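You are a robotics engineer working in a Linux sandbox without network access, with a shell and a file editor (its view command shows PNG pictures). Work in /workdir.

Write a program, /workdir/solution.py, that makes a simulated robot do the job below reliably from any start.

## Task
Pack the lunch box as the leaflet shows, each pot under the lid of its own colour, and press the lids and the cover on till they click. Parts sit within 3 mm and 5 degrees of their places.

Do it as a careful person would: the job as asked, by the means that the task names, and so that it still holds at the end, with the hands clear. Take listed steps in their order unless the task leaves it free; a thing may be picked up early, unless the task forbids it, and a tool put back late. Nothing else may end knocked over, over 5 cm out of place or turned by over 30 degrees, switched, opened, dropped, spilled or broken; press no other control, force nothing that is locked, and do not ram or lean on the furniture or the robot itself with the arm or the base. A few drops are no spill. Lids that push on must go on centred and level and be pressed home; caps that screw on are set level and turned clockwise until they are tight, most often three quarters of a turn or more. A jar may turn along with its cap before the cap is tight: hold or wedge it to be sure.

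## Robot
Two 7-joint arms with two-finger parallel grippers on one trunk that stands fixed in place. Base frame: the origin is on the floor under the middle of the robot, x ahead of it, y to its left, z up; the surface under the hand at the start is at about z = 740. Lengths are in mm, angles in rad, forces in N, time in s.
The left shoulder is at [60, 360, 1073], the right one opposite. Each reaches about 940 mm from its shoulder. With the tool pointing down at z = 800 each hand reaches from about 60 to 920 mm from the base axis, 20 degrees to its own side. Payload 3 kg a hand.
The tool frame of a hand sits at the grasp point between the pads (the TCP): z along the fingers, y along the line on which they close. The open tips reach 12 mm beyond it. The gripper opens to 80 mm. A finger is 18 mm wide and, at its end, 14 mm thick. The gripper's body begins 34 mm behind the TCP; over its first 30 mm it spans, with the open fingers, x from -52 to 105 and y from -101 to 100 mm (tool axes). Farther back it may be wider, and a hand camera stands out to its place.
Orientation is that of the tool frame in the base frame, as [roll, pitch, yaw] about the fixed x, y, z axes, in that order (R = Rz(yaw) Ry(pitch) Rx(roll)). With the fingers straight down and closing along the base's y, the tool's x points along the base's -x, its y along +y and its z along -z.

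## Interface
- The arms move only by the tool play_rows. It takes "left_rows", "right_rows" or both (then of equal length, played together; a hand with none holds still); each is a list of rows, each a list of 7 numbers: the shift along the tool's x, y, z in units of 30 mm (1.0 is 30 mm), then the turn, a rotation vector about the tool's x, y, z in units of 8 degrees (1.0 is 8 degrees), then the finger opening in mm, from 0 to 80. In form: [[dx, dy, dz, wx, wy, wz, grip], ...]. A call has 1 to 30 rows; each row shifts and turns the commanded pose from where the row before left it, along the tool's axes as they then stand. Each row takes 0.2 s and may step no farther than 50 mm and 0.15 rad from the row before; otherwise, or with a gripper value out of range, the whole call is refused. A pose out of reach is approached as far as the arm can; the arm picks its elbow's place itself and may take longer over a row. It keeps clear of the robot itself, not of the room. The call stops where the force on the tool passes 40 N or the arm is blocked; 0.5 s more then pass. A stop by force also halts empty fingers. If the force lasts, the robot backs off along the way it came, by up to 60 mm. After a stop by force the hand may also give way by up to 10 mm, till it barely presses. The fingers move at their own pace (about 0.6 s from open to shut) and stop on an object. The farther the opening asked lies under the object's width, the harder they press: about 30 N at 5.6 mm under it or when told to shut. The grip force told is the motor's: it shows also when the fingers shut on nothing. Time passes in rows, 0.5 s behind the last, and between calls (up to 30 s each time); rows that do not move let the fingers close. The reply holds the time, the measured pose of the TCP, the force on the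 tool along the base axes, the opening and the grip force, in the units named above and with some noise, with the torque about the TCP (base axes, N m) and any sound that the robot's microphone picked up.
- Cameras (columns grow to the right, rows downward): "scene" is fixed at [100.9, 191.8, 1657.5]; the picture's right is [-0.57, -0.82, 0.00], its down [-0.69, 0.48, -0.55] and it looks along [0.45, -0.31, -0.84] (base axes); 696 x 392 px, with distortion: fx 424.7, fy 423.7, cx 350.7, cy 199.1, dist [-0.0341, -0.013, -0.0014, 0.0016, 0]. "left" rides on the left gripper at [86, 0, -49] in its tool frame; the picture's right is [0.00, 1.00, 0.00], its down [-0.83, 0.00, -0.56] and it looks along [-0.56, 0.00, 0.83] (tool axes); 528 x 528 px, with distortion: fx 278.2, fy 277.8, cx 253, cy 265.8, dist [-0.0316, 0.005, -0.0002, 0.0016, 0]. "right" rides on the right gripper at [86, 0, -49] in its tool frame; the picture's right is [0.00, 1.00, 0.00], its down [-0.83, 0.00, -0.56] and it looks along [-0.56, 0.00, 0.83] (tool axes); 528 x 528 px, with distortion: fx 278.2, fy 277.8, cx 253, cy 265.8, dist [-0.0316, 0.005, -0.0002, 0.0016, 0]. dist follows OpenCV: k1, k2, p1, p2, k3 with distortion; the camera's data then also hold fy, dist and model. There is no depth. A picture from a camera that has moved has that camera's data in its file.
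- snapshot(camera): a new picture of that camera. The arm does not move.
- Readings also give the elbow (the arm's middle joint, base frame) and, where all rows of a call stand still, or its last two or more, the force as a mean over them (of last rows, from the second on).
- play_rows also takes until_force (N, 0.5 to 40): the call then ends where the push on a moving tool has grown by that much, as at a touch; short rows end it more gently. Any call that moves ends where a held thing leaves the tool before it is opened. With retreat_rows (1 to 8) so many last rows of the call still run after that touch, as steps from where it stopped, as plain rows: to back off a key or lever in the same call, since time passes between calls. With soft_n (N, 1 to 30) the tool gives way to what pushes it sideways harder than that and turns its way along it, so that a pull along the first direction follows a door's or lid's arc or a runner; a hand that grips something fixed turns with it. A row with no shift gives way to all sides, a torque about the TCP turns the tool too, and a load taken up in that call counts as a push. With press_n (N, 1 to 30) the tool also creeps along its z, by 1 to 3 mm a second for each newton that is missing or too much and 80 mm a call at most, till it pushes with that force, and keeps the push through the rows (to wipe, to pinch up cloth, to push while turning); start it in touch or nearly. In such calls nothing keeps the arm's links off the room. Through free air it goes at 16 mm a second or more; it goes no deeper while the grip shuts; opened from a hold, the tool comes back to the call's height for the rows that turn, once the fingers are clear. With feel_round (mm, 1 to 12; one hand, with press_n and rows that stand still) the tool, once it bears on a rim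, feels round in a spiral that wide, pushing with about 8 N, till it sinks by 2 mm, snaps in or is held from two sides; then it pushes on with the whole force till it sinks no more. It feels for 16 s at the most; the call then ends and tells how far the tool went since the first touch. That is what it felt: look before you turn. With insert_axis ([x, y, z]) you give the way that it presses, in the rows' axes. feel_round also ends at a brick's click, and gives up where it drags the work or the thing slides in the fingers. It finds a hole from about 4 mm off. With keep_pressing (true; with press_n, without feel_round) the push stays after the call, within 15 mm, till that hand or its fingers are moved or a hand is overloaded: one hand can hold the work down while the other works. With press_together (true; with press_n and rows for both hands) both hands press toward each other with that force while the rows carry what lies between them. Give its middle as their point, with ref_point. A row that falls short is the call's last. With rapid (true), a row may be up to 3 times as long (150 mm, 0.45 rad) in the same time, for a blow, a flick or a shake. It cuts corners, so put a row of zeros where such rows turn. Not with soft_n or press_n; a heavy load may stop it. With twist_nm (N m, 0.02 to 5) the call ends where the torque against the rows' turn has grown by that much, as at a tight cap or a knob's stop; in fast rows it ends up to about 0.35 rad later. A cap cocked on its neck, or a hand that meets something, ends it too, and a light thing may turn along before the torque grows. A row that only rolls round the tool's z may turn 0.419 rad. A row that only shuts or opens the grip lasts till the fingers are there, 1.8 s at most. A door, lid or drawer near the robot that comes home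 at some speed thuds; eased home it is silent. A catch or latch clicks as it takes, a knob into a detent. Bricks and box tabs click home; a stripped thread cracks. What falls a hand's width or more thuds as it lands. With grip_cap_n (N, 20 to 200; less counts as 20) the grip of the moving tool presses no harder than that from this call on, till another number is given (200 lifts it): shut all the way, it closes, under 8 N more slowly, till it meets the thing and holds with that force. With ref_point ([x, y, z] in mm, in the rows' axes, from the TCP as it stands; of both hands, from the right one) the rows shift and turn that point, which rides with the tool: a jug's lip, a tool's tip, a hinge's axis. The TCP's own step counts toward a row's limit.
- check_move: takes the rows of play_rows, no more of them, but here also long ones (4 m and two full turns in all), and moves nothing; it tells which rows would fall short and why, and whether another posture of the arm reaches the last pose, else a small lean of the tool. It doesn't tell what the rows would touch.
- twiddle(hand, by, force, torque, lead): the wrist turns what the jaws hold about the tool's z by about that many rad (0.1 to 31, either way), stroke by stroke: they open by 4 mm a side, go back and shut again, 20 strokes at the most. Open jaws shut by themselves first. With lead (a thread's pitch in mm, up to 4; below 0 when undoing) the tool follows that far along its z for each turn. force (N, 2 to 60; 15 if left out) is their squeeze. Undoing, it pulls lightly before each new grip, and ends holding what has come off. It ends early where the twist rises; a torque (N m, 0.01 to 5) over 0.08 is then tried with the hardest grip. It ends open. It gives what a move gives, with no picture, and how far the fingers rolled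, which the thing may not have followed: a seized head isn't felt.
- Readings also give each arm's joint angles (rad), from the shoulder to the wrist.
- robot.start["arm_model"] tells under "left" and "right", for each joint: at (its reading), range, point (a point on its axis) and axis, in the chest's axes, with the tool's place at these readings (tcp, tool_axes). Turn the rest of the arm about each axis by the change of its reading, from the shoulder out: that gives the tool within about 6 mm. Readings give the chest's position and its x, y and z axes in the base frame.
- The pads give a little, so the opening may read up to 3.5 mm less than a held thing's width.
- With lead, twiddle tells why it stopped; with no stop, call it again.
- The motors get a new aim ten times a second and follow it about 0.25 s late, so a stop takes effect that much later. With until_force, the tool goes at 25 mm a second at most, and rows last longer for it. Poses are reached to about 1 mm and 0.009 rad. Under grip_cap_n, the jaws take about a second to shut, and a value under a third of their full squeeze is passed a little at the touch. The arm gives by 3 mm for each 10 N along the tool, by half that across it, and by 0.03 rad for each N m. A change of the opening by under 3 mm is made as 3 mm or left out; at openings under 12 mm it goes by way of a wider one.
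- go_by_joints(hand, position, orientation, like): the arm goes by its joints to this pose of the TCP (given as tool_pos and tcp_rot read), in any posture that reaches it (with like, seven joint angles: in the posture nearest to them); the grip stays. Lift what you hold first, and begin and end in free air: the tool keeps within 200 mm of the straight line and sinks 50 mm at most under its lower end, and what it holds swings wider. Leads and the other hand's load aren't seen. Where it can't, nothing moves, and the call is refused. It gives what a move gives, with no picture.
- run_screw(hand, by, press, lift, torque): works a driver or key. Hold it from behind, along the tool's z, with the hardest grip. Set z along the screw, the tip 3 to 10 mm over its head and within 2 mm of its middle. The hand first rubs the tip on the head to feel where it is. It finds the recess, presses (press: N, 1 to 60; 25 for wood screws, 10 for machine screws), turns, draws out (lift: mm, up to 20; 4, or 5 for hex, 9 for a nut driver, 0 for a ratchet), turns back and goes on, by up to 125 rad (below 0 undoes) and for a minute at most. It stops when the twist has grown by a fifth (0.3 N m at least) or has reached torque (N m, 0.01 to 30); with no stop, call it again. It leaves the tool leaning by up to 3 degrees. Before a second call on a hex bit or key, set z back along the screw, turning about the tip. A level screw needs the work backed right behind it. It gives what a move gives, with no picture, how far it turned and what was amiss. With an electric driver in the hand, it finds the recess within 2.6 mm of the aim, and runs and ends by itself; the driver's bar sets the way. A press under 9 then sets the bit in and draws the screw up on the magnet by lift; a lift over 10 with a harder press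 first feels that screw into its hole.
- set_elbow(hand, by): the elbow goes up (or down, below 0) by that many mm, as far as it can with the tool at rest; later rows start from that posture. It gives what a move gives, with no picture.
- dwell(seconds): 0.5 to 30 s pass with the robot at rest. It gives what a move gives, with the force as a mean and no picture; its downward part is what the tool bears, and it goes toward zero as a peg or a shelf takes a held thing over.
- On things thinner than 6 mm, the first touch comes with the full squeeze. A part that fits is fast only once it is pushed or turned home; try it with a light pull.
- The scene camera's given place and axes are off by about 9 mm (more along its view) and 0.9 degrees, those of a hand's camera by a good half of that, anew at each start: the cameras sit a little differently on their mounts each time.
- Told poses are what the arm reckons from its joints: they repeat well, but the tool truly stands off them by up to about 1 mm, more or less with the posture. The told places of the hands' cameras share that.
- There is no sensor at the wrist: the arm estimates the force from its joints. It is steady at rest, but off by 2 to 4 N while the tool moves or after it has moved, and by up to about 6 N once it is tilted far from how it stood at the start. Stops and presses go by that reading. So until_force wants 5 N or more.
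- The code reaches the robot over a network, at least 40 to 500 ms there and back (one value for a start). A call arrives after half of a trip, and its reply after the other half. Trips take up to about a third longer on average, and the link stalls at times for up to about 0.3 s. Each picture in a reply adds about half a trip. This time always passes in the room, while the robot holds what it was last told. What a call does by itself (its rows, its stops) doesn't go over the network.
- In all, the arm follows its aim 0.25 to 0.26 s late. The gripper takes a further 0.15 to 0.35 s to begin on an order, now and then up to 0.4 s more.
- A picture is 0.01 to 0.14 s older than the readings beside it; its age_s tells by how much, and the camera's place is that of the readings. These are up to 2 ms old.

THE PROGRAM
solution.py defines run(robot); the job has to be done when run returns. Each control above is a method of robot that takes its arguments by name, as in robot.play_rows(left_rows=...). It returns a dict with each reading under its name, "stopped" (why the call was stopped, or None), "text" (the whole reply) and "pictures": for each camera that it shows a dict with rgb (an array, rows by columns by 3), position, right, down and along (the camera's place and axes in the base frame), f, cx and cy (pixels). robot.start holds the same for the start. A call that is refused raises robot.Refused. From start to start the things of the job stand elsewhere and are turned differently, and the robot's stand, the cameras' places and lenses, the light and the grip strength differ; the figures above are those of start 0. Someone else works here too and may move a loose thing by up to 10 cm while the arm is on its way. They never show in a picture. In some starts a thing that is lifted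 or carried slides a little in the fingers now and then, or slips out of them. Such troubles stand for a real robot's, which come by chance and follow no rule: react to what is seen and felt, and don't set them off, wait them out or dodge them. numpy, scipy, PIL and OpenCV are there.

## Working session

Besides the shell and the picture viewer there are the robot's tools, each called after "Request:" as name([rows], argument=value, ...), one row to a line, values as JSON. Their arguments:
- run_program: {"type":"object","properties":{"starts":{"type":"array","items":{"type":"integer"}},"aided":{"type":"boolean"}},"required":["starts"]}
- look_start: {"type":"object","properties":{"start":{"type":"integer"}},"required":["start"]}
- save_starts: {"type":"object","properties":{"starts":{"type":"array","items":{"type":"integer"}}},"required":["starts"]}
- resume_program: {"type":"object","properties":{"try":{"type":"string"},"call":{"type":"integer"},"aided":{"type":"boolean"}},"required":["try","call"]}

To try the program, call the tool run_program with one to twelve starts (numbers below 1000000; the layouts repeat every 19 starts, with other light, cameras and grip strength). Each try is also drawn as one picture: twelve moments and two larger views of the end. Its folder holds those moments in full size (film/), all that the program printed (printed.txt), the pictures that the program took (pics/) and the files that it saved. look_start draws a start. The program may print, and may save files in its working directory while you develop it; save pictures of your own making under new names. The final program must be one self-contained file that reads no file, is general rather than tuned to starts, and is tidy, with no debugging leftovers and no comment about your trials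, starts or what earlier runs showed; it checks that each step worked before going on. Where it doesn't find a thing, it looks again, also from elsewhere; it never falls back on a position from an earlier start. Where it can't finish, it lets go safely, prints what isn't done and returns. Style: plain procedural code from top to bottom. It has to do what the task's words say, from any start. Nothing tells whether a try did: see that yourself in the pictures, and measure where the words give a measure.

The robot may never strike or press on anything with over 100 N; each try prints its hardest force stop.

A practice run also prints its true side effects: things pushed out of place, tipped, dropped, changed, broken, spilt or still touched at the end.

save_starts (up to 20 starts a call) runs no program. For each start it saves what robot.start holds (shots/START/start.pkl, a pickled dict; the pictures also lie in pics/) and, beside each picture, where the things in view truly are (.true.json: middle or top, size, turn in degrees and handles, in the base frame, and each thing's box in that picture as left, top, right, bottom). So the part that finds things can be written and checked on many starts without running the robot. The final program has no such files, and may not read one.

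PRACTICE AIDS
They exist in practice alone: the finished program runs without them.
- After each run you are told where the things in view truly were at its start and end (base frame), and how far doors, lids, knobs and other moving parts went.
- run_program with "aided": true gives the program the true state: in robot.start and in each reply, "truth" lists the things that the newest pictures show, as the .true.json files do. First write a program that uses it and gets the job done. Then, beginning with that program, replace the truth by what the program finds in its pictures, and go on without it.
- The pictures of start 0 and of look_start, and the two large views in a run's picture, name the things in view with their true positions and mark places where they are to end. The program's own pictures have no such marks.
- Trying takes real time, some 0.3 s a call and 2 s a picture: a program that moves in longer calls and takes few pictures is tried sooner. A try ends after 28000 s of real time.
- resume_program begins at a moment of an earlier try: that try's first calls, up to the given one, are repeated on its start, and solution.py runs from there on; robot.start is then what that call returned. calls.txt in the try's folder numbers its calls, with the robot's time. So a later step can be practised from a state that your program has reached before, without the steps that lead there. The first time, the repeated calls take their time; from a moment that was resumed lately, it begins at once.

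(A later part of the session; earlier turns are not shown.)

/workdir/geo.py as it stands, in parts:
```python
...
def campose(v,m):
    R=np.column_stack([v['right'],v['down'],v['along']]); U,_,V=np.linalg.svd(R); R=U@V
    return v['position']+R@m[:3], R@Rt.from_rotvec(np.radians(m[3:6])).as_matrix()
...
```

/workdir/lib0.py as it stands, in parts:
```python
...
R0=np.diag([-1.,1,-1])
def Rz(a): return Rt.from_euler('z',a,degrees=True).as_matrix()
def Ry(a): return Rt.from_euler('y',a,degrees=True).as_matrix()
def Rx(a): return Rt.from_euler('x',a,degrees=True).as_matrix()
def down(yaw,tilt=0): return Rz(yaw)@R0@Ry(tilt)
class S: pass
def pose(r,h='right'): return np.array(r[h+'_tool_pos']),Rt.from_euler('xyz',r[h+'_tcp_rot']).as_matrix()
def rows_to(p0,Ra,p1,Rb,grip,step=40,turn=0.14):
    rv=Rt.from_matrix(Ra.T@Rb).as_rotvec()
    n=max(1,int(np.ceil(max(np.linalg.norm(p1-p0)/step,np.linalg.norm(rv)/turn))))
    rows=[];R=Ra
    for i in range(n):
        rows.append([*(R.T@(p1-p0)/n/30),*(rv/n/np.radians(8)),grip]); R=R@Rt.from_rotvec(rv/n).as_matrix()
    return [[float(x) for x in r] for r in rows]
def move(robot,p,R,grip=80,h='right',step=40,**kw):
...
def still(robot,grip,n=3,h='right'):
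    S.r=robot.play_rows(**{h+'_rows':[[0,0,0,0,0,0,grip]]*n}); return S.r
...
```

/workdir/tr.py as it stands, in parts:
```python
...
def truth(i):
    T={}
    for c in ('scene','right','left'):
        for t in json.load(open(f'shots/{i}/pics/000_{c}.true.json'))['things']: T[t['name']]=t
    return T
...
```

View /workdir/view/a.png

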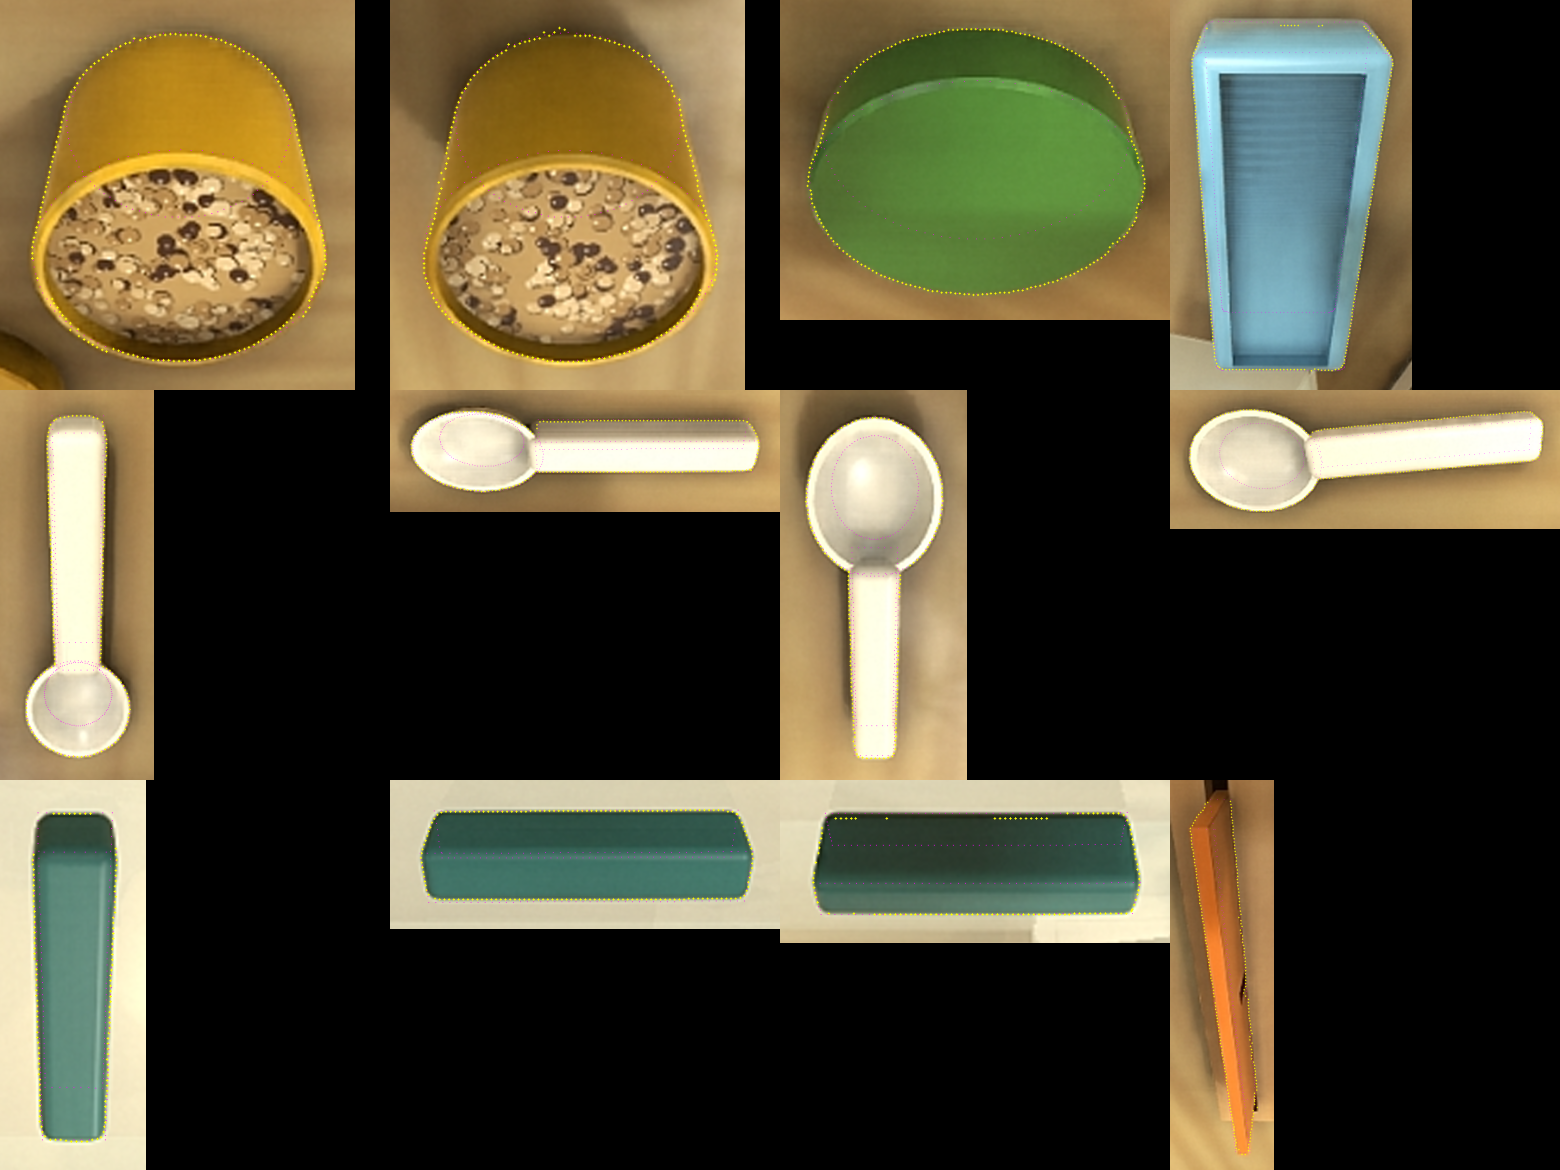

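View /workdir/view/b.png

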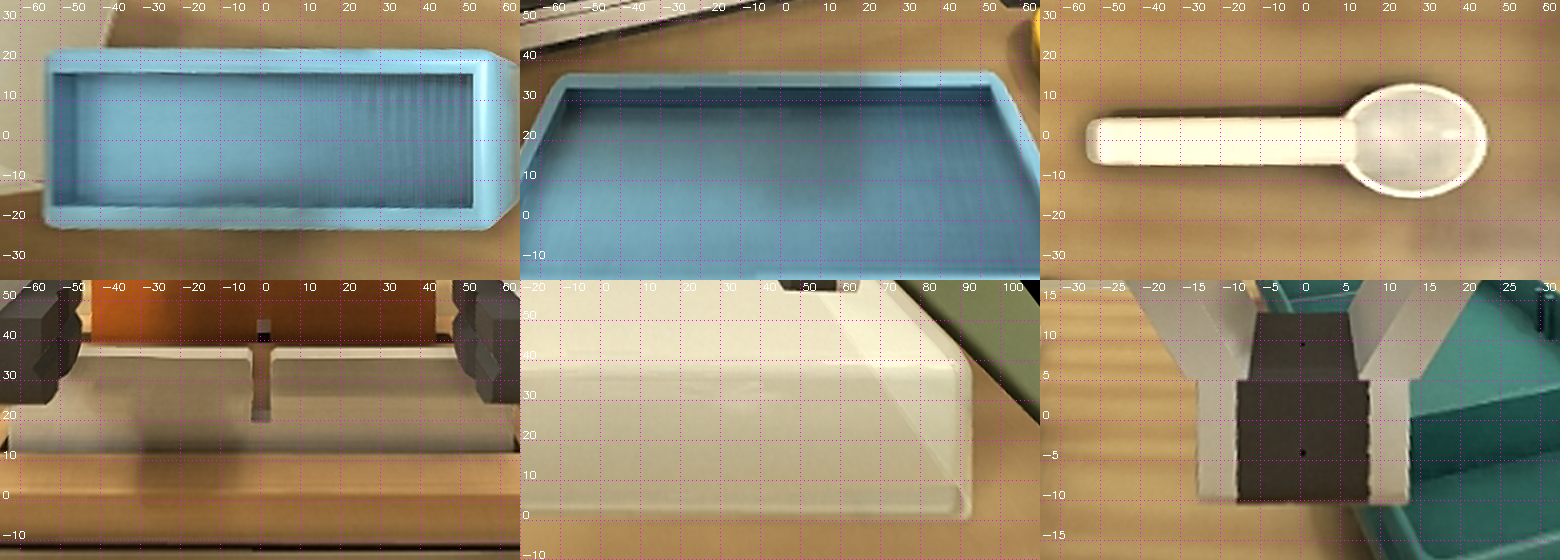

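```bash
cd /workdir; cat lib0.py > solution.py; cat >> solution.py <<'E'
def run(robot):
    S.r=robot.start; S.quiet=1
    def show(tag,ref):
        p,R=pose(S.r); print(tag,p-ref[0],np.degrees(Rt.from_matrix(R@ref[1].T).as_rotvec()),'F',S.r['right_force'],S.r.get('right_mean force'),'t',S.r['t'],S.r['stopped'])
    def rel(d,w=(0,0,0),n=1,g=0,**kw):
        p,R=pose(S.r); S.r=robot.play_rows(right_rows=[[*map(float,R.T@np.array(d)/30/n),*map(float,R.T@np.array(w)/8/n),g]]*n,**kw)
    ref=(np.array([400,-200,800.]),down(30))
    move(robot,*ref,grip=0); show('arrive',ref)
    for k in range(2): still(robot,0,2); show('still',ref)
    for k in range(6): rel([.3,0,0]); show('+.3x',ref)
    for k in range(6): rel([-.3,0,0]); show('-.3x',ref)
    for k in range(4): rel([0,.5,0]); show('+.5y',ref)
    for k in range(4): rel([0,0,0],[0,0,.2]); show('+.2yaw',ref)
    for k in range(4): rel([0,0,0],[0,0,-.2]); show('-.2yaw',ref)
    for k in range(4): move(robot,*ref,grip=0); show('fix',ref)
    for k in range(3): rel([0,0,-10],n=2); show('-10z',ref)
    rel([0,0,-25],n=25,until_force=5); show('touch',ref); print(S.r['text'][:200])
    still(robot,0,3); show('still',ref)
    for k in range(4): rel([0,0,-1]); show('-1z',ref)
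    rel([0,0,10],n=2); show('up',ref)
    S.r=robot.play_rows(right_rows=[[0,0,0,0,0,0,0]]*10,press_n=10); show('press',ref); print(S.r['text'][:200]); print([k for k in S.r if k[:4] not in('left','righ')])
    still(robot,0,3); show('still',ref)
    rel([0,0,10],n=2); show('up',ref)
E
```

```text
(no output)
```

Request:
run_program(starts=[8], aided=true)

```text
start 8: the program ran to its end; ended at 49 s after 44 calls; force stops 1, the hardest at 40 N; side effects: none; picture: runs/005_start8/film.png
truly, at the start (base frame, mm): lunch box middle [568.0, -135.0, 753.0], turned 165.0 degrees; white divider middle [491.0, -364.0, 760.0], turned -101.0 degrees; orange divider middle [532.0, -372.0, 760.0], turned -101.0 degrees; red pot middle [568.0, 147.0, 761.0], turned -84.0 degrees; yellow pot middle [678.0, 6.0, 761.0], turned -124.0 degrees; green pot middle [478.0, 130.0, 761.0], turned 64.0 degrees; blue pot middle [679.0, 161.0, 761.0], turned -156.0 degrees; ice pack middle [752.0, -177.0, 757.0], turned 17.0 degrees; picnic spoon middle [606.0, -371.0, 746.0], turned -175.0 degrees; red lid middle [563.0, 22.0, 746.0], turned 162.0 degrees; yellow lid middle [767.0, -54.0, 746.0], turned 22.0 degrees; green lid middle [334.0, -19.0, 746.0], turned -177.0 degrees; blue lid middle [806.0, 159.0, 746.0], turned 38.0 degrees; lunch box cover middle [732.0, -358.0, 768.0], turned -90.0 degrees; grinding cone middle [530.0, 285.0, 753.0], turned -90.0 degrees; dome nut middle [592.0, 285.0, 751.0], turned -90.0 degrees
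truly, at the end (base frame, mm): lunch box middle [568.0, -135.0, 753.0], turned 165.0 degrees; white divider middle [491.0, -364.0, 760.0], turned -101.0 degrees; orange divider middle [532.0, -372.0, 760.0], turned -101.0 degrees; red pot middle [568.0, 147.0, 761.0], turned -84.0 degrees; yellow pot middle [678.0, 6.0, 761.0], turned -124.0 degrees; green pot middle [478.0, 130.0, 761.0], turned 64.0 degrees; blue pot middle [679.0, 161.0, 761.0], turned -156.0 degrees; ice pack middle [752.0, -177.0, 757.0], turned 17.0 degrees; picnic spoon middle [606.0, -371.0, 746.0], turned -175.0 degrees; red lid middle [563.0, 22.0, 746.0], turned 162.0 degrees; yellow lid middle [767.0, -54.0, 746.0], turned 22.0 degrees; green lid middle [334.0, -19.0, 746.0], turned -177.0 degrees; blue lid middle [806.0, 159.0, 746.0], turned 38.0 degrees; lunch box cover middle [732.0, -358.0, 768.0], turned -90.0 degrees; slotted block middle [511.0, -368.0, 746.0], turned -101.0 degrees; grinding cone middle [530.0, 285.0, 753.0], turned -90.0 degrees
aw [0.8 2.3 0.1] [0.08 0.05 0.63] F [0.0, 0.6, 0.3] None t 24.0 None
-.2yaw [0.7 2.3 0.1] [0.08 0.05 0.63] F [0.0, 0.5, 0.2] None t 25.0 None
-.2yaw [0.8 2.3 0.1] [0.08 0.05 0.06] F [0.3, 0.6, 0.0] None t 25.9 None
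-.2yaw [0.8 2.3 0.1] [0.08 0.05 0.06] F [0.1, 0.7, 0.0] None t 26.8 None
fix [-0.5 -0.2  0.1] [0.08 0.05 0.06] F [0.7, 1.0, 0.2] None t 27.7 None
fix [-0.3 -0.2  0.1] [0.08 0.05 0.06] F [0.7, 1.0, 0.1] None t 28.6 None
fix [ 0.4  0.1 -0.2] [-0.32 -0.32  0.06] F [0.8, 1.3, 0.6] None t 29.5 None
fix [ 0.5  0.  -0.4] [0.08 0.05 0.11] F [0.6, 1.1, 0.4] None t 30.4 None
-10z [ -0.1   0.5 -10. ] [0.08 0.05 0.11] F [0.3, 1.2, 0.8] None t 31.6 None
-10z [ -0.1   0.2 -20.2] [0.08 0.05 0.11] F [0.5, 1.1, 0.7] None t 32.7 None
-10z [  0.    0.1 -30.4] [ 0.08  0.05 -0.  ] F [0.1, 1.2, 0.1] None t 33.8 None
touch [  0.3   0.4 -47.6] [0.08 0.05 0.11] F [1.2, 0.5, 0.1] None t 38.6 stopped in row 20 (right hand): the force on the tool changed by as much as was asked; the commanded pose now lies on the row's line, as far along as the tool got
t: 38.6
left_tool_pos: [513.6, 198.3, 991.5]
left_tcp_rot: [-3.142, 0.0, -3.142]
left_force: [0.4, -0.2, -0.4]
left_ft_torque: [-0.01, 0.1, -0.08]
left_gripper_width: 79.9
left_gripper_force: 0.0
left
still [  0.4   0.4 -47.6] [0.08 0.05 0.11] F [1.3, 0.6, 0.1] [1.29, 0.56, 0.12] t 40.0 None
-1z [  0.4   0.4 -47.6] [-0.02 -0.01  0.11] F [0.4, -0.1, 3.5] None t 40.9 None
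-1z [  0.4   0.4 -47.6] [-0.02 -0.01  0.11] F [-0.2, -0.4, 6.2] None t 41.8 None
-1z [  0.4   0.4 -47.6] [-0.02 -0.01  0.11] F [-0.8, -0.8, 9.2] None t 42.7 None
-1z [  0.4   0.4 -47.6] [-0.02 -0.01  0.11] F [-1.5, -1.1, 12.0] None t 43.6 None
up [  0.1   0.2 -42. ] [ 0.08  0.05 -0.  ] F [1.3, 1.0, -0.4] None t 44.8 None
press [  0.4   0.3 -47.1] [0.08 0.05 0.11] F [-0.2, 1.7, 0.1] [0.94, 1.11, 0.91] t 46.1 stopped in row 4 (right hand): the force on the tool passed its limit at 40 N (the readings are from after the stop); the commanded pose is now the measured one
t: 46.1
left_tool_pos: [513.8, 198.4, 991.4]
left_tcp_rot: [-3.142, 0.0, -3.142]
left_force: [0.0, 0.6, -0.4]
left_mean force: [0.4, -0.15, -0.41]
left_ft_torque: [-0.04, 0.07, -0.06]
left_gripper_wid
['stopped', 'text', 't', 'chest position', 'chest axes', 'stops so far', 'stopped in row 4 (right hand)', 'truth', 'pictures']
still [  0.6   0.3 -47.2] [ 0.14 -0.05  0.11] F [0.2, 2.0, 0.2] [0.19, 1.98, 0.36] t 47.4 None
up [  0.4   0.3 -37.5] [ 0.03 -0.12 -0.  ] F [0.0, 1.9, -0.8] None t 48.5 None
```

```bash
cd /workdir; head -42 runs/005*/printed.txt
```

```text
arrive [-0.2  0.1 -0.3] [0.03 0.02 0.11] F [-0.2, 0.9, -0.3] None t 2.5 None
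still [0.3 0.2 0.3] [0.08 0.05 0.11] F [0.1, 0.9, -0.2] [0.11, 0.85, -0.12] t 3.6 None
still [0.2 0.2 0.3] [0.08 0.05 0.11] F [0.1, 0.8, -0.1] [0.08, 0.86, -0.14] t 4.7 None
+.3x [0.2 0.2 0.3] [0.08 0.05 0.11] F [0.1, 0.8, 0.0] None t 5.6 None
+.3x [ 0.9 -0.3  0.1] [0.08 0.05 0.11] F [0.1, 1.1, -0.2] None t 6.5 None
+.3x [1.8 0.5 0.2] [0.08 0.05 0.11] F [-0.3, 0.8, 0.0] None t 7.5 None
+.3x [1.7 0.4 0.2] [0.08 0.05 0.11] F [-0.2, 0.7, -0.2] None t 8.4 None
+.3x [1.7 0.4 0.2] [0.08 0.05 0.11] F [-0.2, 0.7, -0.2] None t 9.3 None
+.3x [ 2.3 -0.5  0. ] [0.08 0.05 0.11] F [-0.3, 1.0, 0.0] None t 10.2 None
-.3x [ 2.2 -0.4  0.1] [0.08 0.05 0.11] F [-0.3, 1.0, 0.0] None t 11.2 None
-.3x [1.6 0.3 0.2] [0.08 0.05 0.11] F [-0.2, 1.1, 0.0] None t 12.1 None
-.3x [1.6 0.3 0.2] [0.08 0.05 0.11] F [-0.1, 1.0, 0.1] None t 13.0 None
-.3x [1.6 0.3 0.2] [0.08 0.05 0.11] F [-0.1, 1.1, 0.1] None t 13.9 None
-.3x [ 0.9 -0.4  0.3] [0.08 0.05 0.11] F [0.1, 1.2, 0.2] None t 14.8 None
-.3x [0.1 0.4 0.2] [0.08 0.05 0.11] F [0.4, 0.6, 0.1] None t 15.8 None
+.5y [0.1 0.4 0.2] [0.08 0.05 0.11] F [0.3, 0.7, -0.1] None t 16.7 None
+.5y [1.  1.2 0.2] [0.08 0.05 0.11] F [0.2, 0.6, 0.0] None t 17.6 None
+.5y [0.  1.7 0.2] [0.08 0.05 0.11] F [0.1, 0.6, -0.1] None t 18.5 None
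+.5y [0.1 1.7 0.2] [0.08 0.05 0.11] F [0.1, 0.6, -0.1] None t 19.4 None
+.2yaw [0.  1.7 0.2] [0.08 0.05 0.11] F [0.1, 0.5, -0.2] None t 20.4 None
+.2yaw [0.8 2.4 0.1] [0.08 0.05 0.63] F [0.0, 0.6, 0.1] None t 21.3 None
+.2yaw [0.7 2.3 0.1] [0.08 0.05 0.63] F [0.1, 0.6, 0.1] None t 22.2 None
+.2yaw [0.7 2.3 0.1] [0.08 0.05 0.63] F [0.0, 0.6, 0.1] None t 23.1 None
-.2yaw [0.8 2.3 0.1] [0.08 0.05 0.63] F [0.0, 0.6, 0.3] None t 24.0 None
-.2yaw [0.7 2.3 0.1] [0.08 0.05 0.63] F [0.0, 0.5, 0.2] None t 25.0 None
-.2yaw [0.8 2.3 0.1] [0.08 0.05 0.06] F [0.3, 0.6, 0.0] None t 25.9 None
-.2yaw [0.8 2.3 0.1] [0.08 0.05 0.06] F [0.1, 0.7, 0.0] None t 26.8 None
fix [-0.5 -0.2  0.1] [0.08 0.05 0.06] F [0.7, 1.0, 0.2] None t 27.7 None
fix [-0.3 -0.2  0.1] [0.08 0.05 0.06] F [0.7, 1.0, 0.1] None t 28.6 None
fix [ 0.4  0.1 -0.2] [-0.32 -0.32  0.06] F [0.8, 1.3, 0.6] None t 29.5 None
fix [ 0.5  0.  -0.4] [0.08 0.05 0.11] F [0.6, 1.1, 0.4] None t 30.4 None
-10z [ -0.1   0.5 -10. ] [0.08 0.05 0.11] F [0.3, 1.2, 0.8] None t 31.6 None
-10z [ -0.1   0.2 -20.2] [0.08 0.05 0.11] F [0.5, 1.1, 0.7] None t 32.7 None
-10z [  0.    0.1 -30.4] [ 0.08  0.05 -0.  ] F [0.1, 1.2, 0.1] None t 33.8 None
touch [  0.3   0.4 -47.6] [0.08 0.05 0.11] F [1.2, 0.5, 0.1] None t 38.6 stopped in row 20 (right hand): the force on the tool changed by as much as was asked; the commanded pose now lies on the row's line, as far along as the tool got
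t: 38.6
left_tool_pos: [513.6, 198.3, 991.5]
left_tcp_rot: [-3.142, 0.0, -3.142]
left_force: [0.4, -0.2, -0.4]
left_ft_torque: [-0.01, 0.1, -0.08]
left_gripper_width: 79.9
left_gripper_force: 0.0
```

```bash
cd /workdir; cat lib0.py > solution.py; cat >> solution.py <<'E'
def run(robot):
    S.r=robot.start; S.quiet=1; rng=np.random.default_rng(0)
    S.p,S.R=pose(S.r); out=[]
    def to(tag,ps):
        rows=[]
        for p,R in ps:
            rows+=rows_to(S.p,S.R,p,R,0); S.p,S.R=p,R
        S.r=robot.play_rows(right_rows=rows); p,R=pose(S.r)
        out.append((tag,S.p,S.R,p,R,S.r['right_joint angles']))
    p0,R0_=np.array([600,-150,850.]),down(60)
    to('a',[(p0,R0_)])
    for k in range(25): to('x',[(p0+[.15*k,0,0],R0_)])
    for k in range(25): to('x',[(p0+[.15*(24-k),0,0],R0_)])
    for k in range(20): to('w',[(p0,Rz(.1*k)@R0_)])
    for k in range(20): to('w',[(p0,Rz(.1*(19-k))@R0_)])
    for k in range(15): to('z',[(p0+[0,0,-2*k],R0_)])
    for k in range(12):
        p=p0+rng.uniform(-20,20,3); R=Rz(rng.uniform(-5,5))@R0_
        to('r',[(p,R)]); to('s',[(p,R)]*2)
        to('j',[(p+[3,3,3],Rx(1.5)@Ry(1.5)@Rz(1.5)@R),(p,R)])
    pickle.dump(out,open('out.pkl','wb'))
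E
```

```text
(no output)
```

Request:
run_program(starts=[8], aided=true)

```text
start 8: the program ran to its end; ended at 139 s after 142 calls; force stops 0; side effects: none; picture: runs/006_start8/film.png
truly, at the start (base frame, mm): lunch box middle [568.0, -135.0, 753.0], turned 165.0 degrees; white divider middle [491.0, -364.0, 760.0], turned -101.0 degrees; orange divider middle [532.0, -372.0, 760.0], turned -101.0 degrees; red pot middle [568.0, 147.0, 761.0], turned -84.0 degrees; yellow pot middle [678.0, 6.0, 761.0], turned -124.0 degrees; green pot middle [478.0, 130.0, 761.0], turned 64.0 degrees; blue pot middle [679.0, 161.0, 761.0], turned -156.0 degrees; ice pack middle [752.0, -177.0, 757.0], turned 17.0 degrees; picnic spoon middle [606.0, -371.0, 746.0], turned -175.0 degrees; red lid middle [563.0, 22.0, 746.0], turned 162.0 degrees; yellow lid middle [767.0, -54.0, 746.0], turned 22.0 degrees; green lid middle [334.0, -19.0, 746.0], turned -177.0 degrees; blue lid middle [806.0, 159.0, 746.0], turned 38.0 degrees; lunch box cover middle [732.0, -358.0, 768.0], turned -90.0 degrees; grinding cone middle [530.0, 285.0, 753.0], turned -90.0 degrees; dome nut middle [592.0, 285.0, 751.0], turned -90.0 degrees
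truly, at the end (base frame, mm): lunch box middle [568.0, -135.0, 753.0], turned 165.0 degrees; white divider middle [491.0, -364.0, 760.0], turned -101.0 degrees; orange divider middle [532.0, -372.0, 760.0], turned -101.0 degrees; red pot middle [568.0, 147.0, 761.0], turned -84.0 degrees; yellow pot middle [678.0, 6.0, 761.0], turned -124.0 degrees; green pot middle [478.0, 130.0, 761.0], turned 64.0 degrees; blue pot middle [679.0, 161.0, 761.0], turned -156.0 degrees; ice pack middle [752.0, -177.0, 757.0], turned 17.0 degrees; picnic spoon middle [606.0, -371.0, 746.0], turned -175.0 degrees; red lid middle [563.0, 22.0, 746.0], turned 162.0 degrees; yellow lid middle [767.0, -54.0, 746.0], turned 22.0 degrees; green lid middle [334.0, -19.0, 746.0], turned -177.0 degrees; blue lid middle [806.0, 159.0, 746.0], turned 38.0 degrees; lunch box cover middle [732.0, -358.0, 768.0], turned -90.0 degrees; grinding cone middle [530.0, 285.0, 753.0], turned -90.0 degrees; slotted block middle [511.0, -368.0, 746.0], turned -101.0 degrees
```

```bash
cd /workdir; python3 -c "
from geo import *; import glob
o=pickle.load(open(glob.glob('runs/006*/out.pkl')[0],'rb')); p0,R0=o[0][1:3]; last=None
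for t,pc,Rc,p,R,q in o:
    cur=np.r_[p,np.degrees(Rt.from_matrix(R@R0.T).as_rotvec())*3]
    if t in 'xw' and last is not None and abs(cur-last).max()<.25: continue
    last=cur
    if t in 'xw': print(t,'cmd %.2f %.2f'%((pc-p0)[0],np.degrees(Rt.from_matrix(Rc@R0.T).as_rotvec())[2]),p-p0,np.degrees(Rt.from_matrix(R@R0.T).as_rotvec()),q)
    else: print(t,p-pc,np.degrees(Rt.from_matrix(R@Rc.T).as_rotvec()))
"
```

```text
a [-0.1 -0.2 -0.8] [0.14 0.02 0.14]
x cmd 0.00 0.00 [ 0.  -0.5 -0.7] [ 0.19 -0.01 -0.09] [0.166, 0.435, 0.201, 2.114, -0.141, 0.604, -0.579]
x cmd 0.15 0.00 [ 0.4  0.2 -0.6] [ 0.19 -0.01 -0.09] [0.168, 0.438, 0.201, 2.11, -0.141, 0.606, -0.579]
x cmd 0.30 0.00 [ 0.3 -0.1 -0.4] [ 0.19 -0.01 -0.09] [0.166, 0.436, 0.201, 2.11, -0.141, 0.606, -0.579]
x cmd 1.05 0.00 [ 0.7  0.3 -0.4] [ 0.19 -0.01 -0.09] [0.168, 0.438, 0.201, 2.108, -0.141, 0.607, -0.579]
x cmd 1.65 0.00 [ 1.8  0.3 -0.3] [ 0.19 -0.01 -0.09] [0.166, 0.44, 0.201, 2.105, -0.141, 0.609, -0.579]
x cmd 2.55 0.00 [ 2.5  0.4 -0.4] [ 0.19 -0.01 -0.09] [0.166, 0.442, 0.201, 2.101, -0.141, 0.611, -0.579]
x cmd 3.45 0.00 [3.4 1.3 0. ] [ 0.19 -0.01 -0.09] [0.168, 0.443, 0.201, 2.098, -0.143, 0.613, -0.578]
x cmd 3.00 0.00 [2.5 0.5 0.1] [ 0.19 -0.01 -0.09] [0.166, 0.44, 0.201, 2.101, -0.141, 0.609, -0.579]
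x cmd 1.65 0.00 [2.  0.1 0. ] [ 0.19 -0.01 -0.09] [0.166, 0.44, 0.201, 2.105, -0.141, 0.609, -0.579]
x cmd 0.90 0.00 [ 1.1  0.  -0.2] [ 0.19 -0.01 -0.09] [0.166, 0.438, 0.201, 2.108, -0.141, 0.607, -0.579]
x cmd 0.15 0.00 [ 0.4 -0.7 -0.2] [ 0.19 -0.01 -0.09] [0.166, 0.436, 0.201, 2.112, -0.141, 0.606, -0.579]
x cmd 0.00 0.00 [ 0.7 -0.3 -0.4] [ 0.19 -0.01 -0.09] [0.166, 0.436, 0.201, 2.11, -0.141, 0.606, -0.579]
w cmd 0.00 0.30 [ 0.7 -0.3 -0.4] [ 0.19 -0.01  0.42] [0.164, 0.438, 0.202, 2.11, -0.143, 0.606, -0.588]
w cmd 0.00 0.80 [ 0.7 -0.3 -0.4] [ 0.19 -0.01  0.88] [0.162, 0.438, 0.204, 2.11, -0.145, 0.606, -0.595]
w cmd 0.00 1.30 [ 0.6 -0.3 -0.4] [ 0.24 -0.03  1.4 ] [0.161, 0.438, 0.206, 2.11, -0.145, 0.606, -0.604]
w cmd 0.00 1.80 [ 0.7 -0.3 -0.4] [ 0.19 -0.    1.91] [0.159, 0.438, 0.208, 2.11, -0.147, 0.607, -0.611]
w cmd 0.00 1.50 [ 0.6 -0.3 -0.4] [ 0.19 -0.    1.28] [0.161, 0.438, 0.206, 2.11, -0.145, 0.606, -0.604]
w cmd 0.00 1.40 [ 0.6 -0.3 -0.4] [ 0.19 -0.    1.4 ] [0.161, 0.438, 0.206, 2.11, -0.145, 0.607, -0.604]
w cmd 0.00 1.00 [ 0.7 -0.3 -0.4] [ 0.19 -0.01  0.82] [0.162, 0.438, 0.204, 2.11, -0.145, 0.606, -0.595]
w cmd 0.00 0.50 [ 0.6 -0.3 -0.4] [0.27 0.01 0.31] [0.164, 0.438, 0.202, 2.11, -0.143, 0.606, -0.586]
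w cmd 0.00 0.40 [ 0.7 -0.3 -0.4] [ 0.19 -0.01  0.42] [0.164, 0.438, 0.202, 2.11, -0.143, 0.606, -0.588]
w cmd 0.00 0.00 [ 0.6 -0.3 -0.5] [ 0.19 -0.01 -0.09] [0.166, 0.438, 0.201, 2.11, -0.141, 0.606, -0.579]
z [ 0.6 -0.3 -0.4] [ 0.19 -0.01 -0.09]
z [ 0.6  0.  -0.7] [ 0.19 -0.01 -0.09]
z [0.8 0.  0.2] [ 0.19 -0.01 -0.09]
z [ 0.9 -0.2  0.1] [ 0.19 -0.01 -0.09]
z [ 0.8 -0.3  0.1] [ 0.19 -0.01 -0.09]
z [ 0.6 -0.3 -0.1] [ 0.19 -0.01 -0.09]
z [ 0.8 -0.2 -0.5] [ 0.19 -0.01 -0.09]
z [ 0.7 -0.4 -0.8] [ 0.25  0.09 -0.09]
z [ 0.5 -0.2 -0.7] [ 0.19 -0.01 -0.09]
z [ 0.6 -0.3 -0.6] [ 0.25  0.09 -0.09]
z [0.2 0.4 0. ] [ 0.19 -0.01 -0.21]
z [ 0.2  0.5 -0.4] [ 0.19 -0.01 -0.09]
z [ 0.3  0.4 -0.1] [ 0.19 -0.01 -0.09]
z [ 0.1  0.3 -0.4] [ 0.25  0.09 -0.09]
z [ 0.3  0.6 -0.5] [ 0.25  0.09 -0.09]
r [ 0.62 -0.09  0.06] [0.26 0.07 0.16]
s [ 0.62  0.11 -0.04] [0.31 0.04 0.22]
j [-0.18 -0.09 -0.24] [ 0.15  0.01 -0.24]
r [ 0.37 -0.21 -0.27] [ 0.14  0.03 -0.09]
s [ 0.17 -0.01 -0.67] [0.14 0.03 0.02]
j [ 0.27 -0.41 -0.57] [0.14 0.03 0.02]
r [-0.34 -0.7  -0.33] [ 0.12 -0.13 -0.22]
s [-0.44 -0.3  -0.53] [ 0.15  0.01 -0.1 ]
j [-0.24 -0.9  -0.73] [0.28 0.2  0.18]
r [-0.2   0.26 -0.39] [ 0.05 -0.14 -0.17]
s [-0.3   0.26 -0.39] [ 0.05 -0.14 -0.17]
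j [ 0.   -0.34 -0.89] [ 0.21  0.11 -0.06]
r [-0.63 -0.56 -0.79] [0.15 0.02 0.05]
s [-0.53 -0.86 -0.69] [ 0.24 -0.04  0.05]
j [ 0.27  0.14 -0.39] [ 0.36  0.16 -0.01]
r [ 0.47 -0.57 -0.92] [ 0.1  -0.42  0.04]
s [ 0.17 -0.37 -1.12] [ 0.1  -0.29 -0.07]
j [0.27 0.13 0.38] [ 0.17 -0.05  0.21]
r [-0.12 -0.35 -0.99] [0.14 0.03 0.08]
s [ 0.08 -0.25 -0.89] [ 0.19 -0.13 -0.03]
j [-0.42 -0.15 -0.59] [ 0.06 -0.13 -0.03]
r [-0.02 -0.32 -0.94] [ 0.05 -0.14  0.04]
s [-0.12 -0.32 -0.64] [ 0.05 -0.14  0.04]
j [ 0.38 -0.32 -0.54] [ 0.05 -0.14 -0.13]
r [ 0.1  -0.66 -1.01] [ 0.05 -0.14 -0.14]
s [ 0.1  -0.46 -0.71] [ 0.08 -0.09 -0.14]
j [-0.1  -0.26 -0.61] [-0.02 -0.03 -0.14]
r [ 0.47 -0.38 -0.66] [-0.02 -0.03 -0.1 ]
s [ 0.27 -0.48 -0.86] [-0.02 -0.03 -0.1 ]
j [-0.03 -0.08 -0.66] [-0.02 -0.03 -0.1 ]
r [ 0.64  0.33 -1.07] [ 0.12 -0.03  0.21]
s [ 0.64  0.13 -0.97] [0.02 0.03 0.21]
j [ 0.14  0.13 -0.57] [-0.05 -0.08  0.1 ]
r [ 0.84 -0.61 -1.29] [-0.04 -0.08  0.17]
s [ 0.84 -0.61 -0.89] [-0.04 -0.08  0.05]
j [ 0.34  0.09 -0.39] [ 0.03 -0.06  0.17]
```

```bash
cd /workdir; python3 -c "
from geo import *; from lib0 import pose; from tr import *
L=pickle.load(open('runs/004_start8/log.pkl','rb'))
for v in L[:16:2]+L[22:25]+L[33:34]+L[40:41]:
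    p,R=pose(v['read'],v['hand']); C,Rc=campose(v,np.zeros(6))
    print(R.T@(C-p),C-p-R@[86,0,-48.7],np.degrees(Rt.from_matrix(R.T@Rc).as_euler('xyz')))
for i in range(19):
    T=truth(i); print(i,[(n[-5:],t['tilt'],t['foot_top_z']) for n,t in T.items() if ('spoon' in n or t['tilt'] or 'cover' in n or 'ice' in n)],end='; ')
"
```

```text
[ 86.4   -0.56 -48.87] [-0.55  0.4   0.17] [-34.13   0.    89.94]
[ 86.34   0.58 -48.85] [-0.59  0.33  0.14] [-34.12   0.11  89.99]
[ 85.5    0.01 -48.76] [-0.26  0.43  0.06] [-34.36   0.03  89.97]
[ 85.45  -0.07 -48.91] [-0.51  0.21  0.22] [-34.23   0.    90.01]
[ 86.58   0.28 -48.83] [-0.49  0.42  0.13] [-34.12   0.11  89.98]
[ 86.54   0.09 -48.87] [-0.5   0.22  0.17] [-34.1    0.04  89.96]
[ 85.9    0.83 -48.59] [-0.77  0.31 -0.11] [-34.28   0.04  89.99]
[ 85.72   0.17 -48.77] [-0.31 -0.09  0.07] [-34.29  -0.12  89.98]
[ 86.     0.51 -48.6 ] [-0.51 -0.   -0.1 ] [-34.33   0.04  89.87]
[ 86.7    0.44 -48.6 ] [-0.7   0.44 -0.1 ] [-34.18   0.02  89.99]
[ 86.2   -0.81 -49.03] [-0.81  0.2   0.33] [-34.14  -0.05  89.96]
[ 86.26   0.4  -48.7 ] [-0.47  0.1  -0.  ] [-34.2    0.13  89.9 ]
[ 86.67  -0.9  -48.7 ] [-0.9   0.57 -0.34] [-34.17   0.05  89.92]
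0 [(' pack', 0, [740.0, 774.0]), ('spoon', 0, [740.0, 753.0]), ('cover', 0, [740.0, 797.0])]; 1 [(' pack', 0, [740.0, 774.0]), ('spoon', 0, [740.0, 753.0]), ('cover', 0, [740.0, 797.0])]; 2 [(' pack', 0, [740.0, 774.0]), ('spoon', 0, [740.0, 753.0]), ('cover', 0, [740.0, 797.0])]; 3 [(' pack', 0, [740.0, 774.0]), ('spoon', 0, [740.0, 753.0]), ('cover', 0, [740.0, 797.0])]; 4 [(' pack', 0, [740.0, 774.0]), ('spoon', 0, [740.0, 753.0]), ('cover', 0, [740.0, 797.0])]; 5 [(' pack', 0, [740.0, 774.0]), ('spoon', 0, [740.0, 753.0]), ('cover', 0, [740.0, 797.0])]; 6 [(' pack', 0, [740.0, 774.0]), ('spoon', 0, [740.0, 753.0]), ('cover', 0, [740.0, 797.0])]; 7 [(' pack', 0, [740.0, 774.0]), ('spoon', 0, [740.0, 753.0]), ('cover', 0, [740.0, 797.0])]; 8 [(' pack', 0, [740.0, 774.0]), ('spoon', 0, [740.0, 753.0]), ('cover', 0, [740.0, 797.0])]; 9 [(' pack', 0, [740.0, 774.0]), ('spoon', 0, [740.0, 753.0]), ('cover', 0, [740.0, 797.0])]; 10 [(' pack', 0, [740.0, 774.0]), ('spoon', 0, [740.0, 753.0]), ('cover', 0, [740.0, 797.0])]; 11 [(' pack', 0, [740.0, 774.0]), ('spoon', 0, [740.0, 753.0]), ('cover', 0, [740.0, 797.0])]; 12 [(' pack', 0, [740.0, 774.0]), ('spoon', 0, [740.0, 753.0]), ('cover', 0, [740.0, 797.0])]; 13 [(' pack', 0, [740.0, 774.0]), ('spoon', 0, [740.0, 753.0]), ('cover', 0, [740.0, 797.0])]; 14 [(' pack', 0, [740.0, 774.0]), ('spoon', 0, [740.0, 753.0]), ('cover', 0, [740.0, 797.0])]; 15 [(' pack', 0, [740.0, 774.0]), ('spoon', 0, [740.0, 753.0]), ('cover', 0, [740.0, 797.0])]; 16 [(' pack', 0, [740.0, 774.0]), ('spoon', 0, [740.0, 753.0]), ('cover', 0, [740.0, 797.0])]; 17 [(' pack', 0, [740.0, 774.0]), ('spoon', 0, [740.0, 753.0]), ('cover', 0, [740.0, 797.0])]; 18 [(' pack', 0, [740.0, 774.0]), ('spoon', 0, [740.0, 753.0]), ('cover', 0, [740.0, 797.0])]; 
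```

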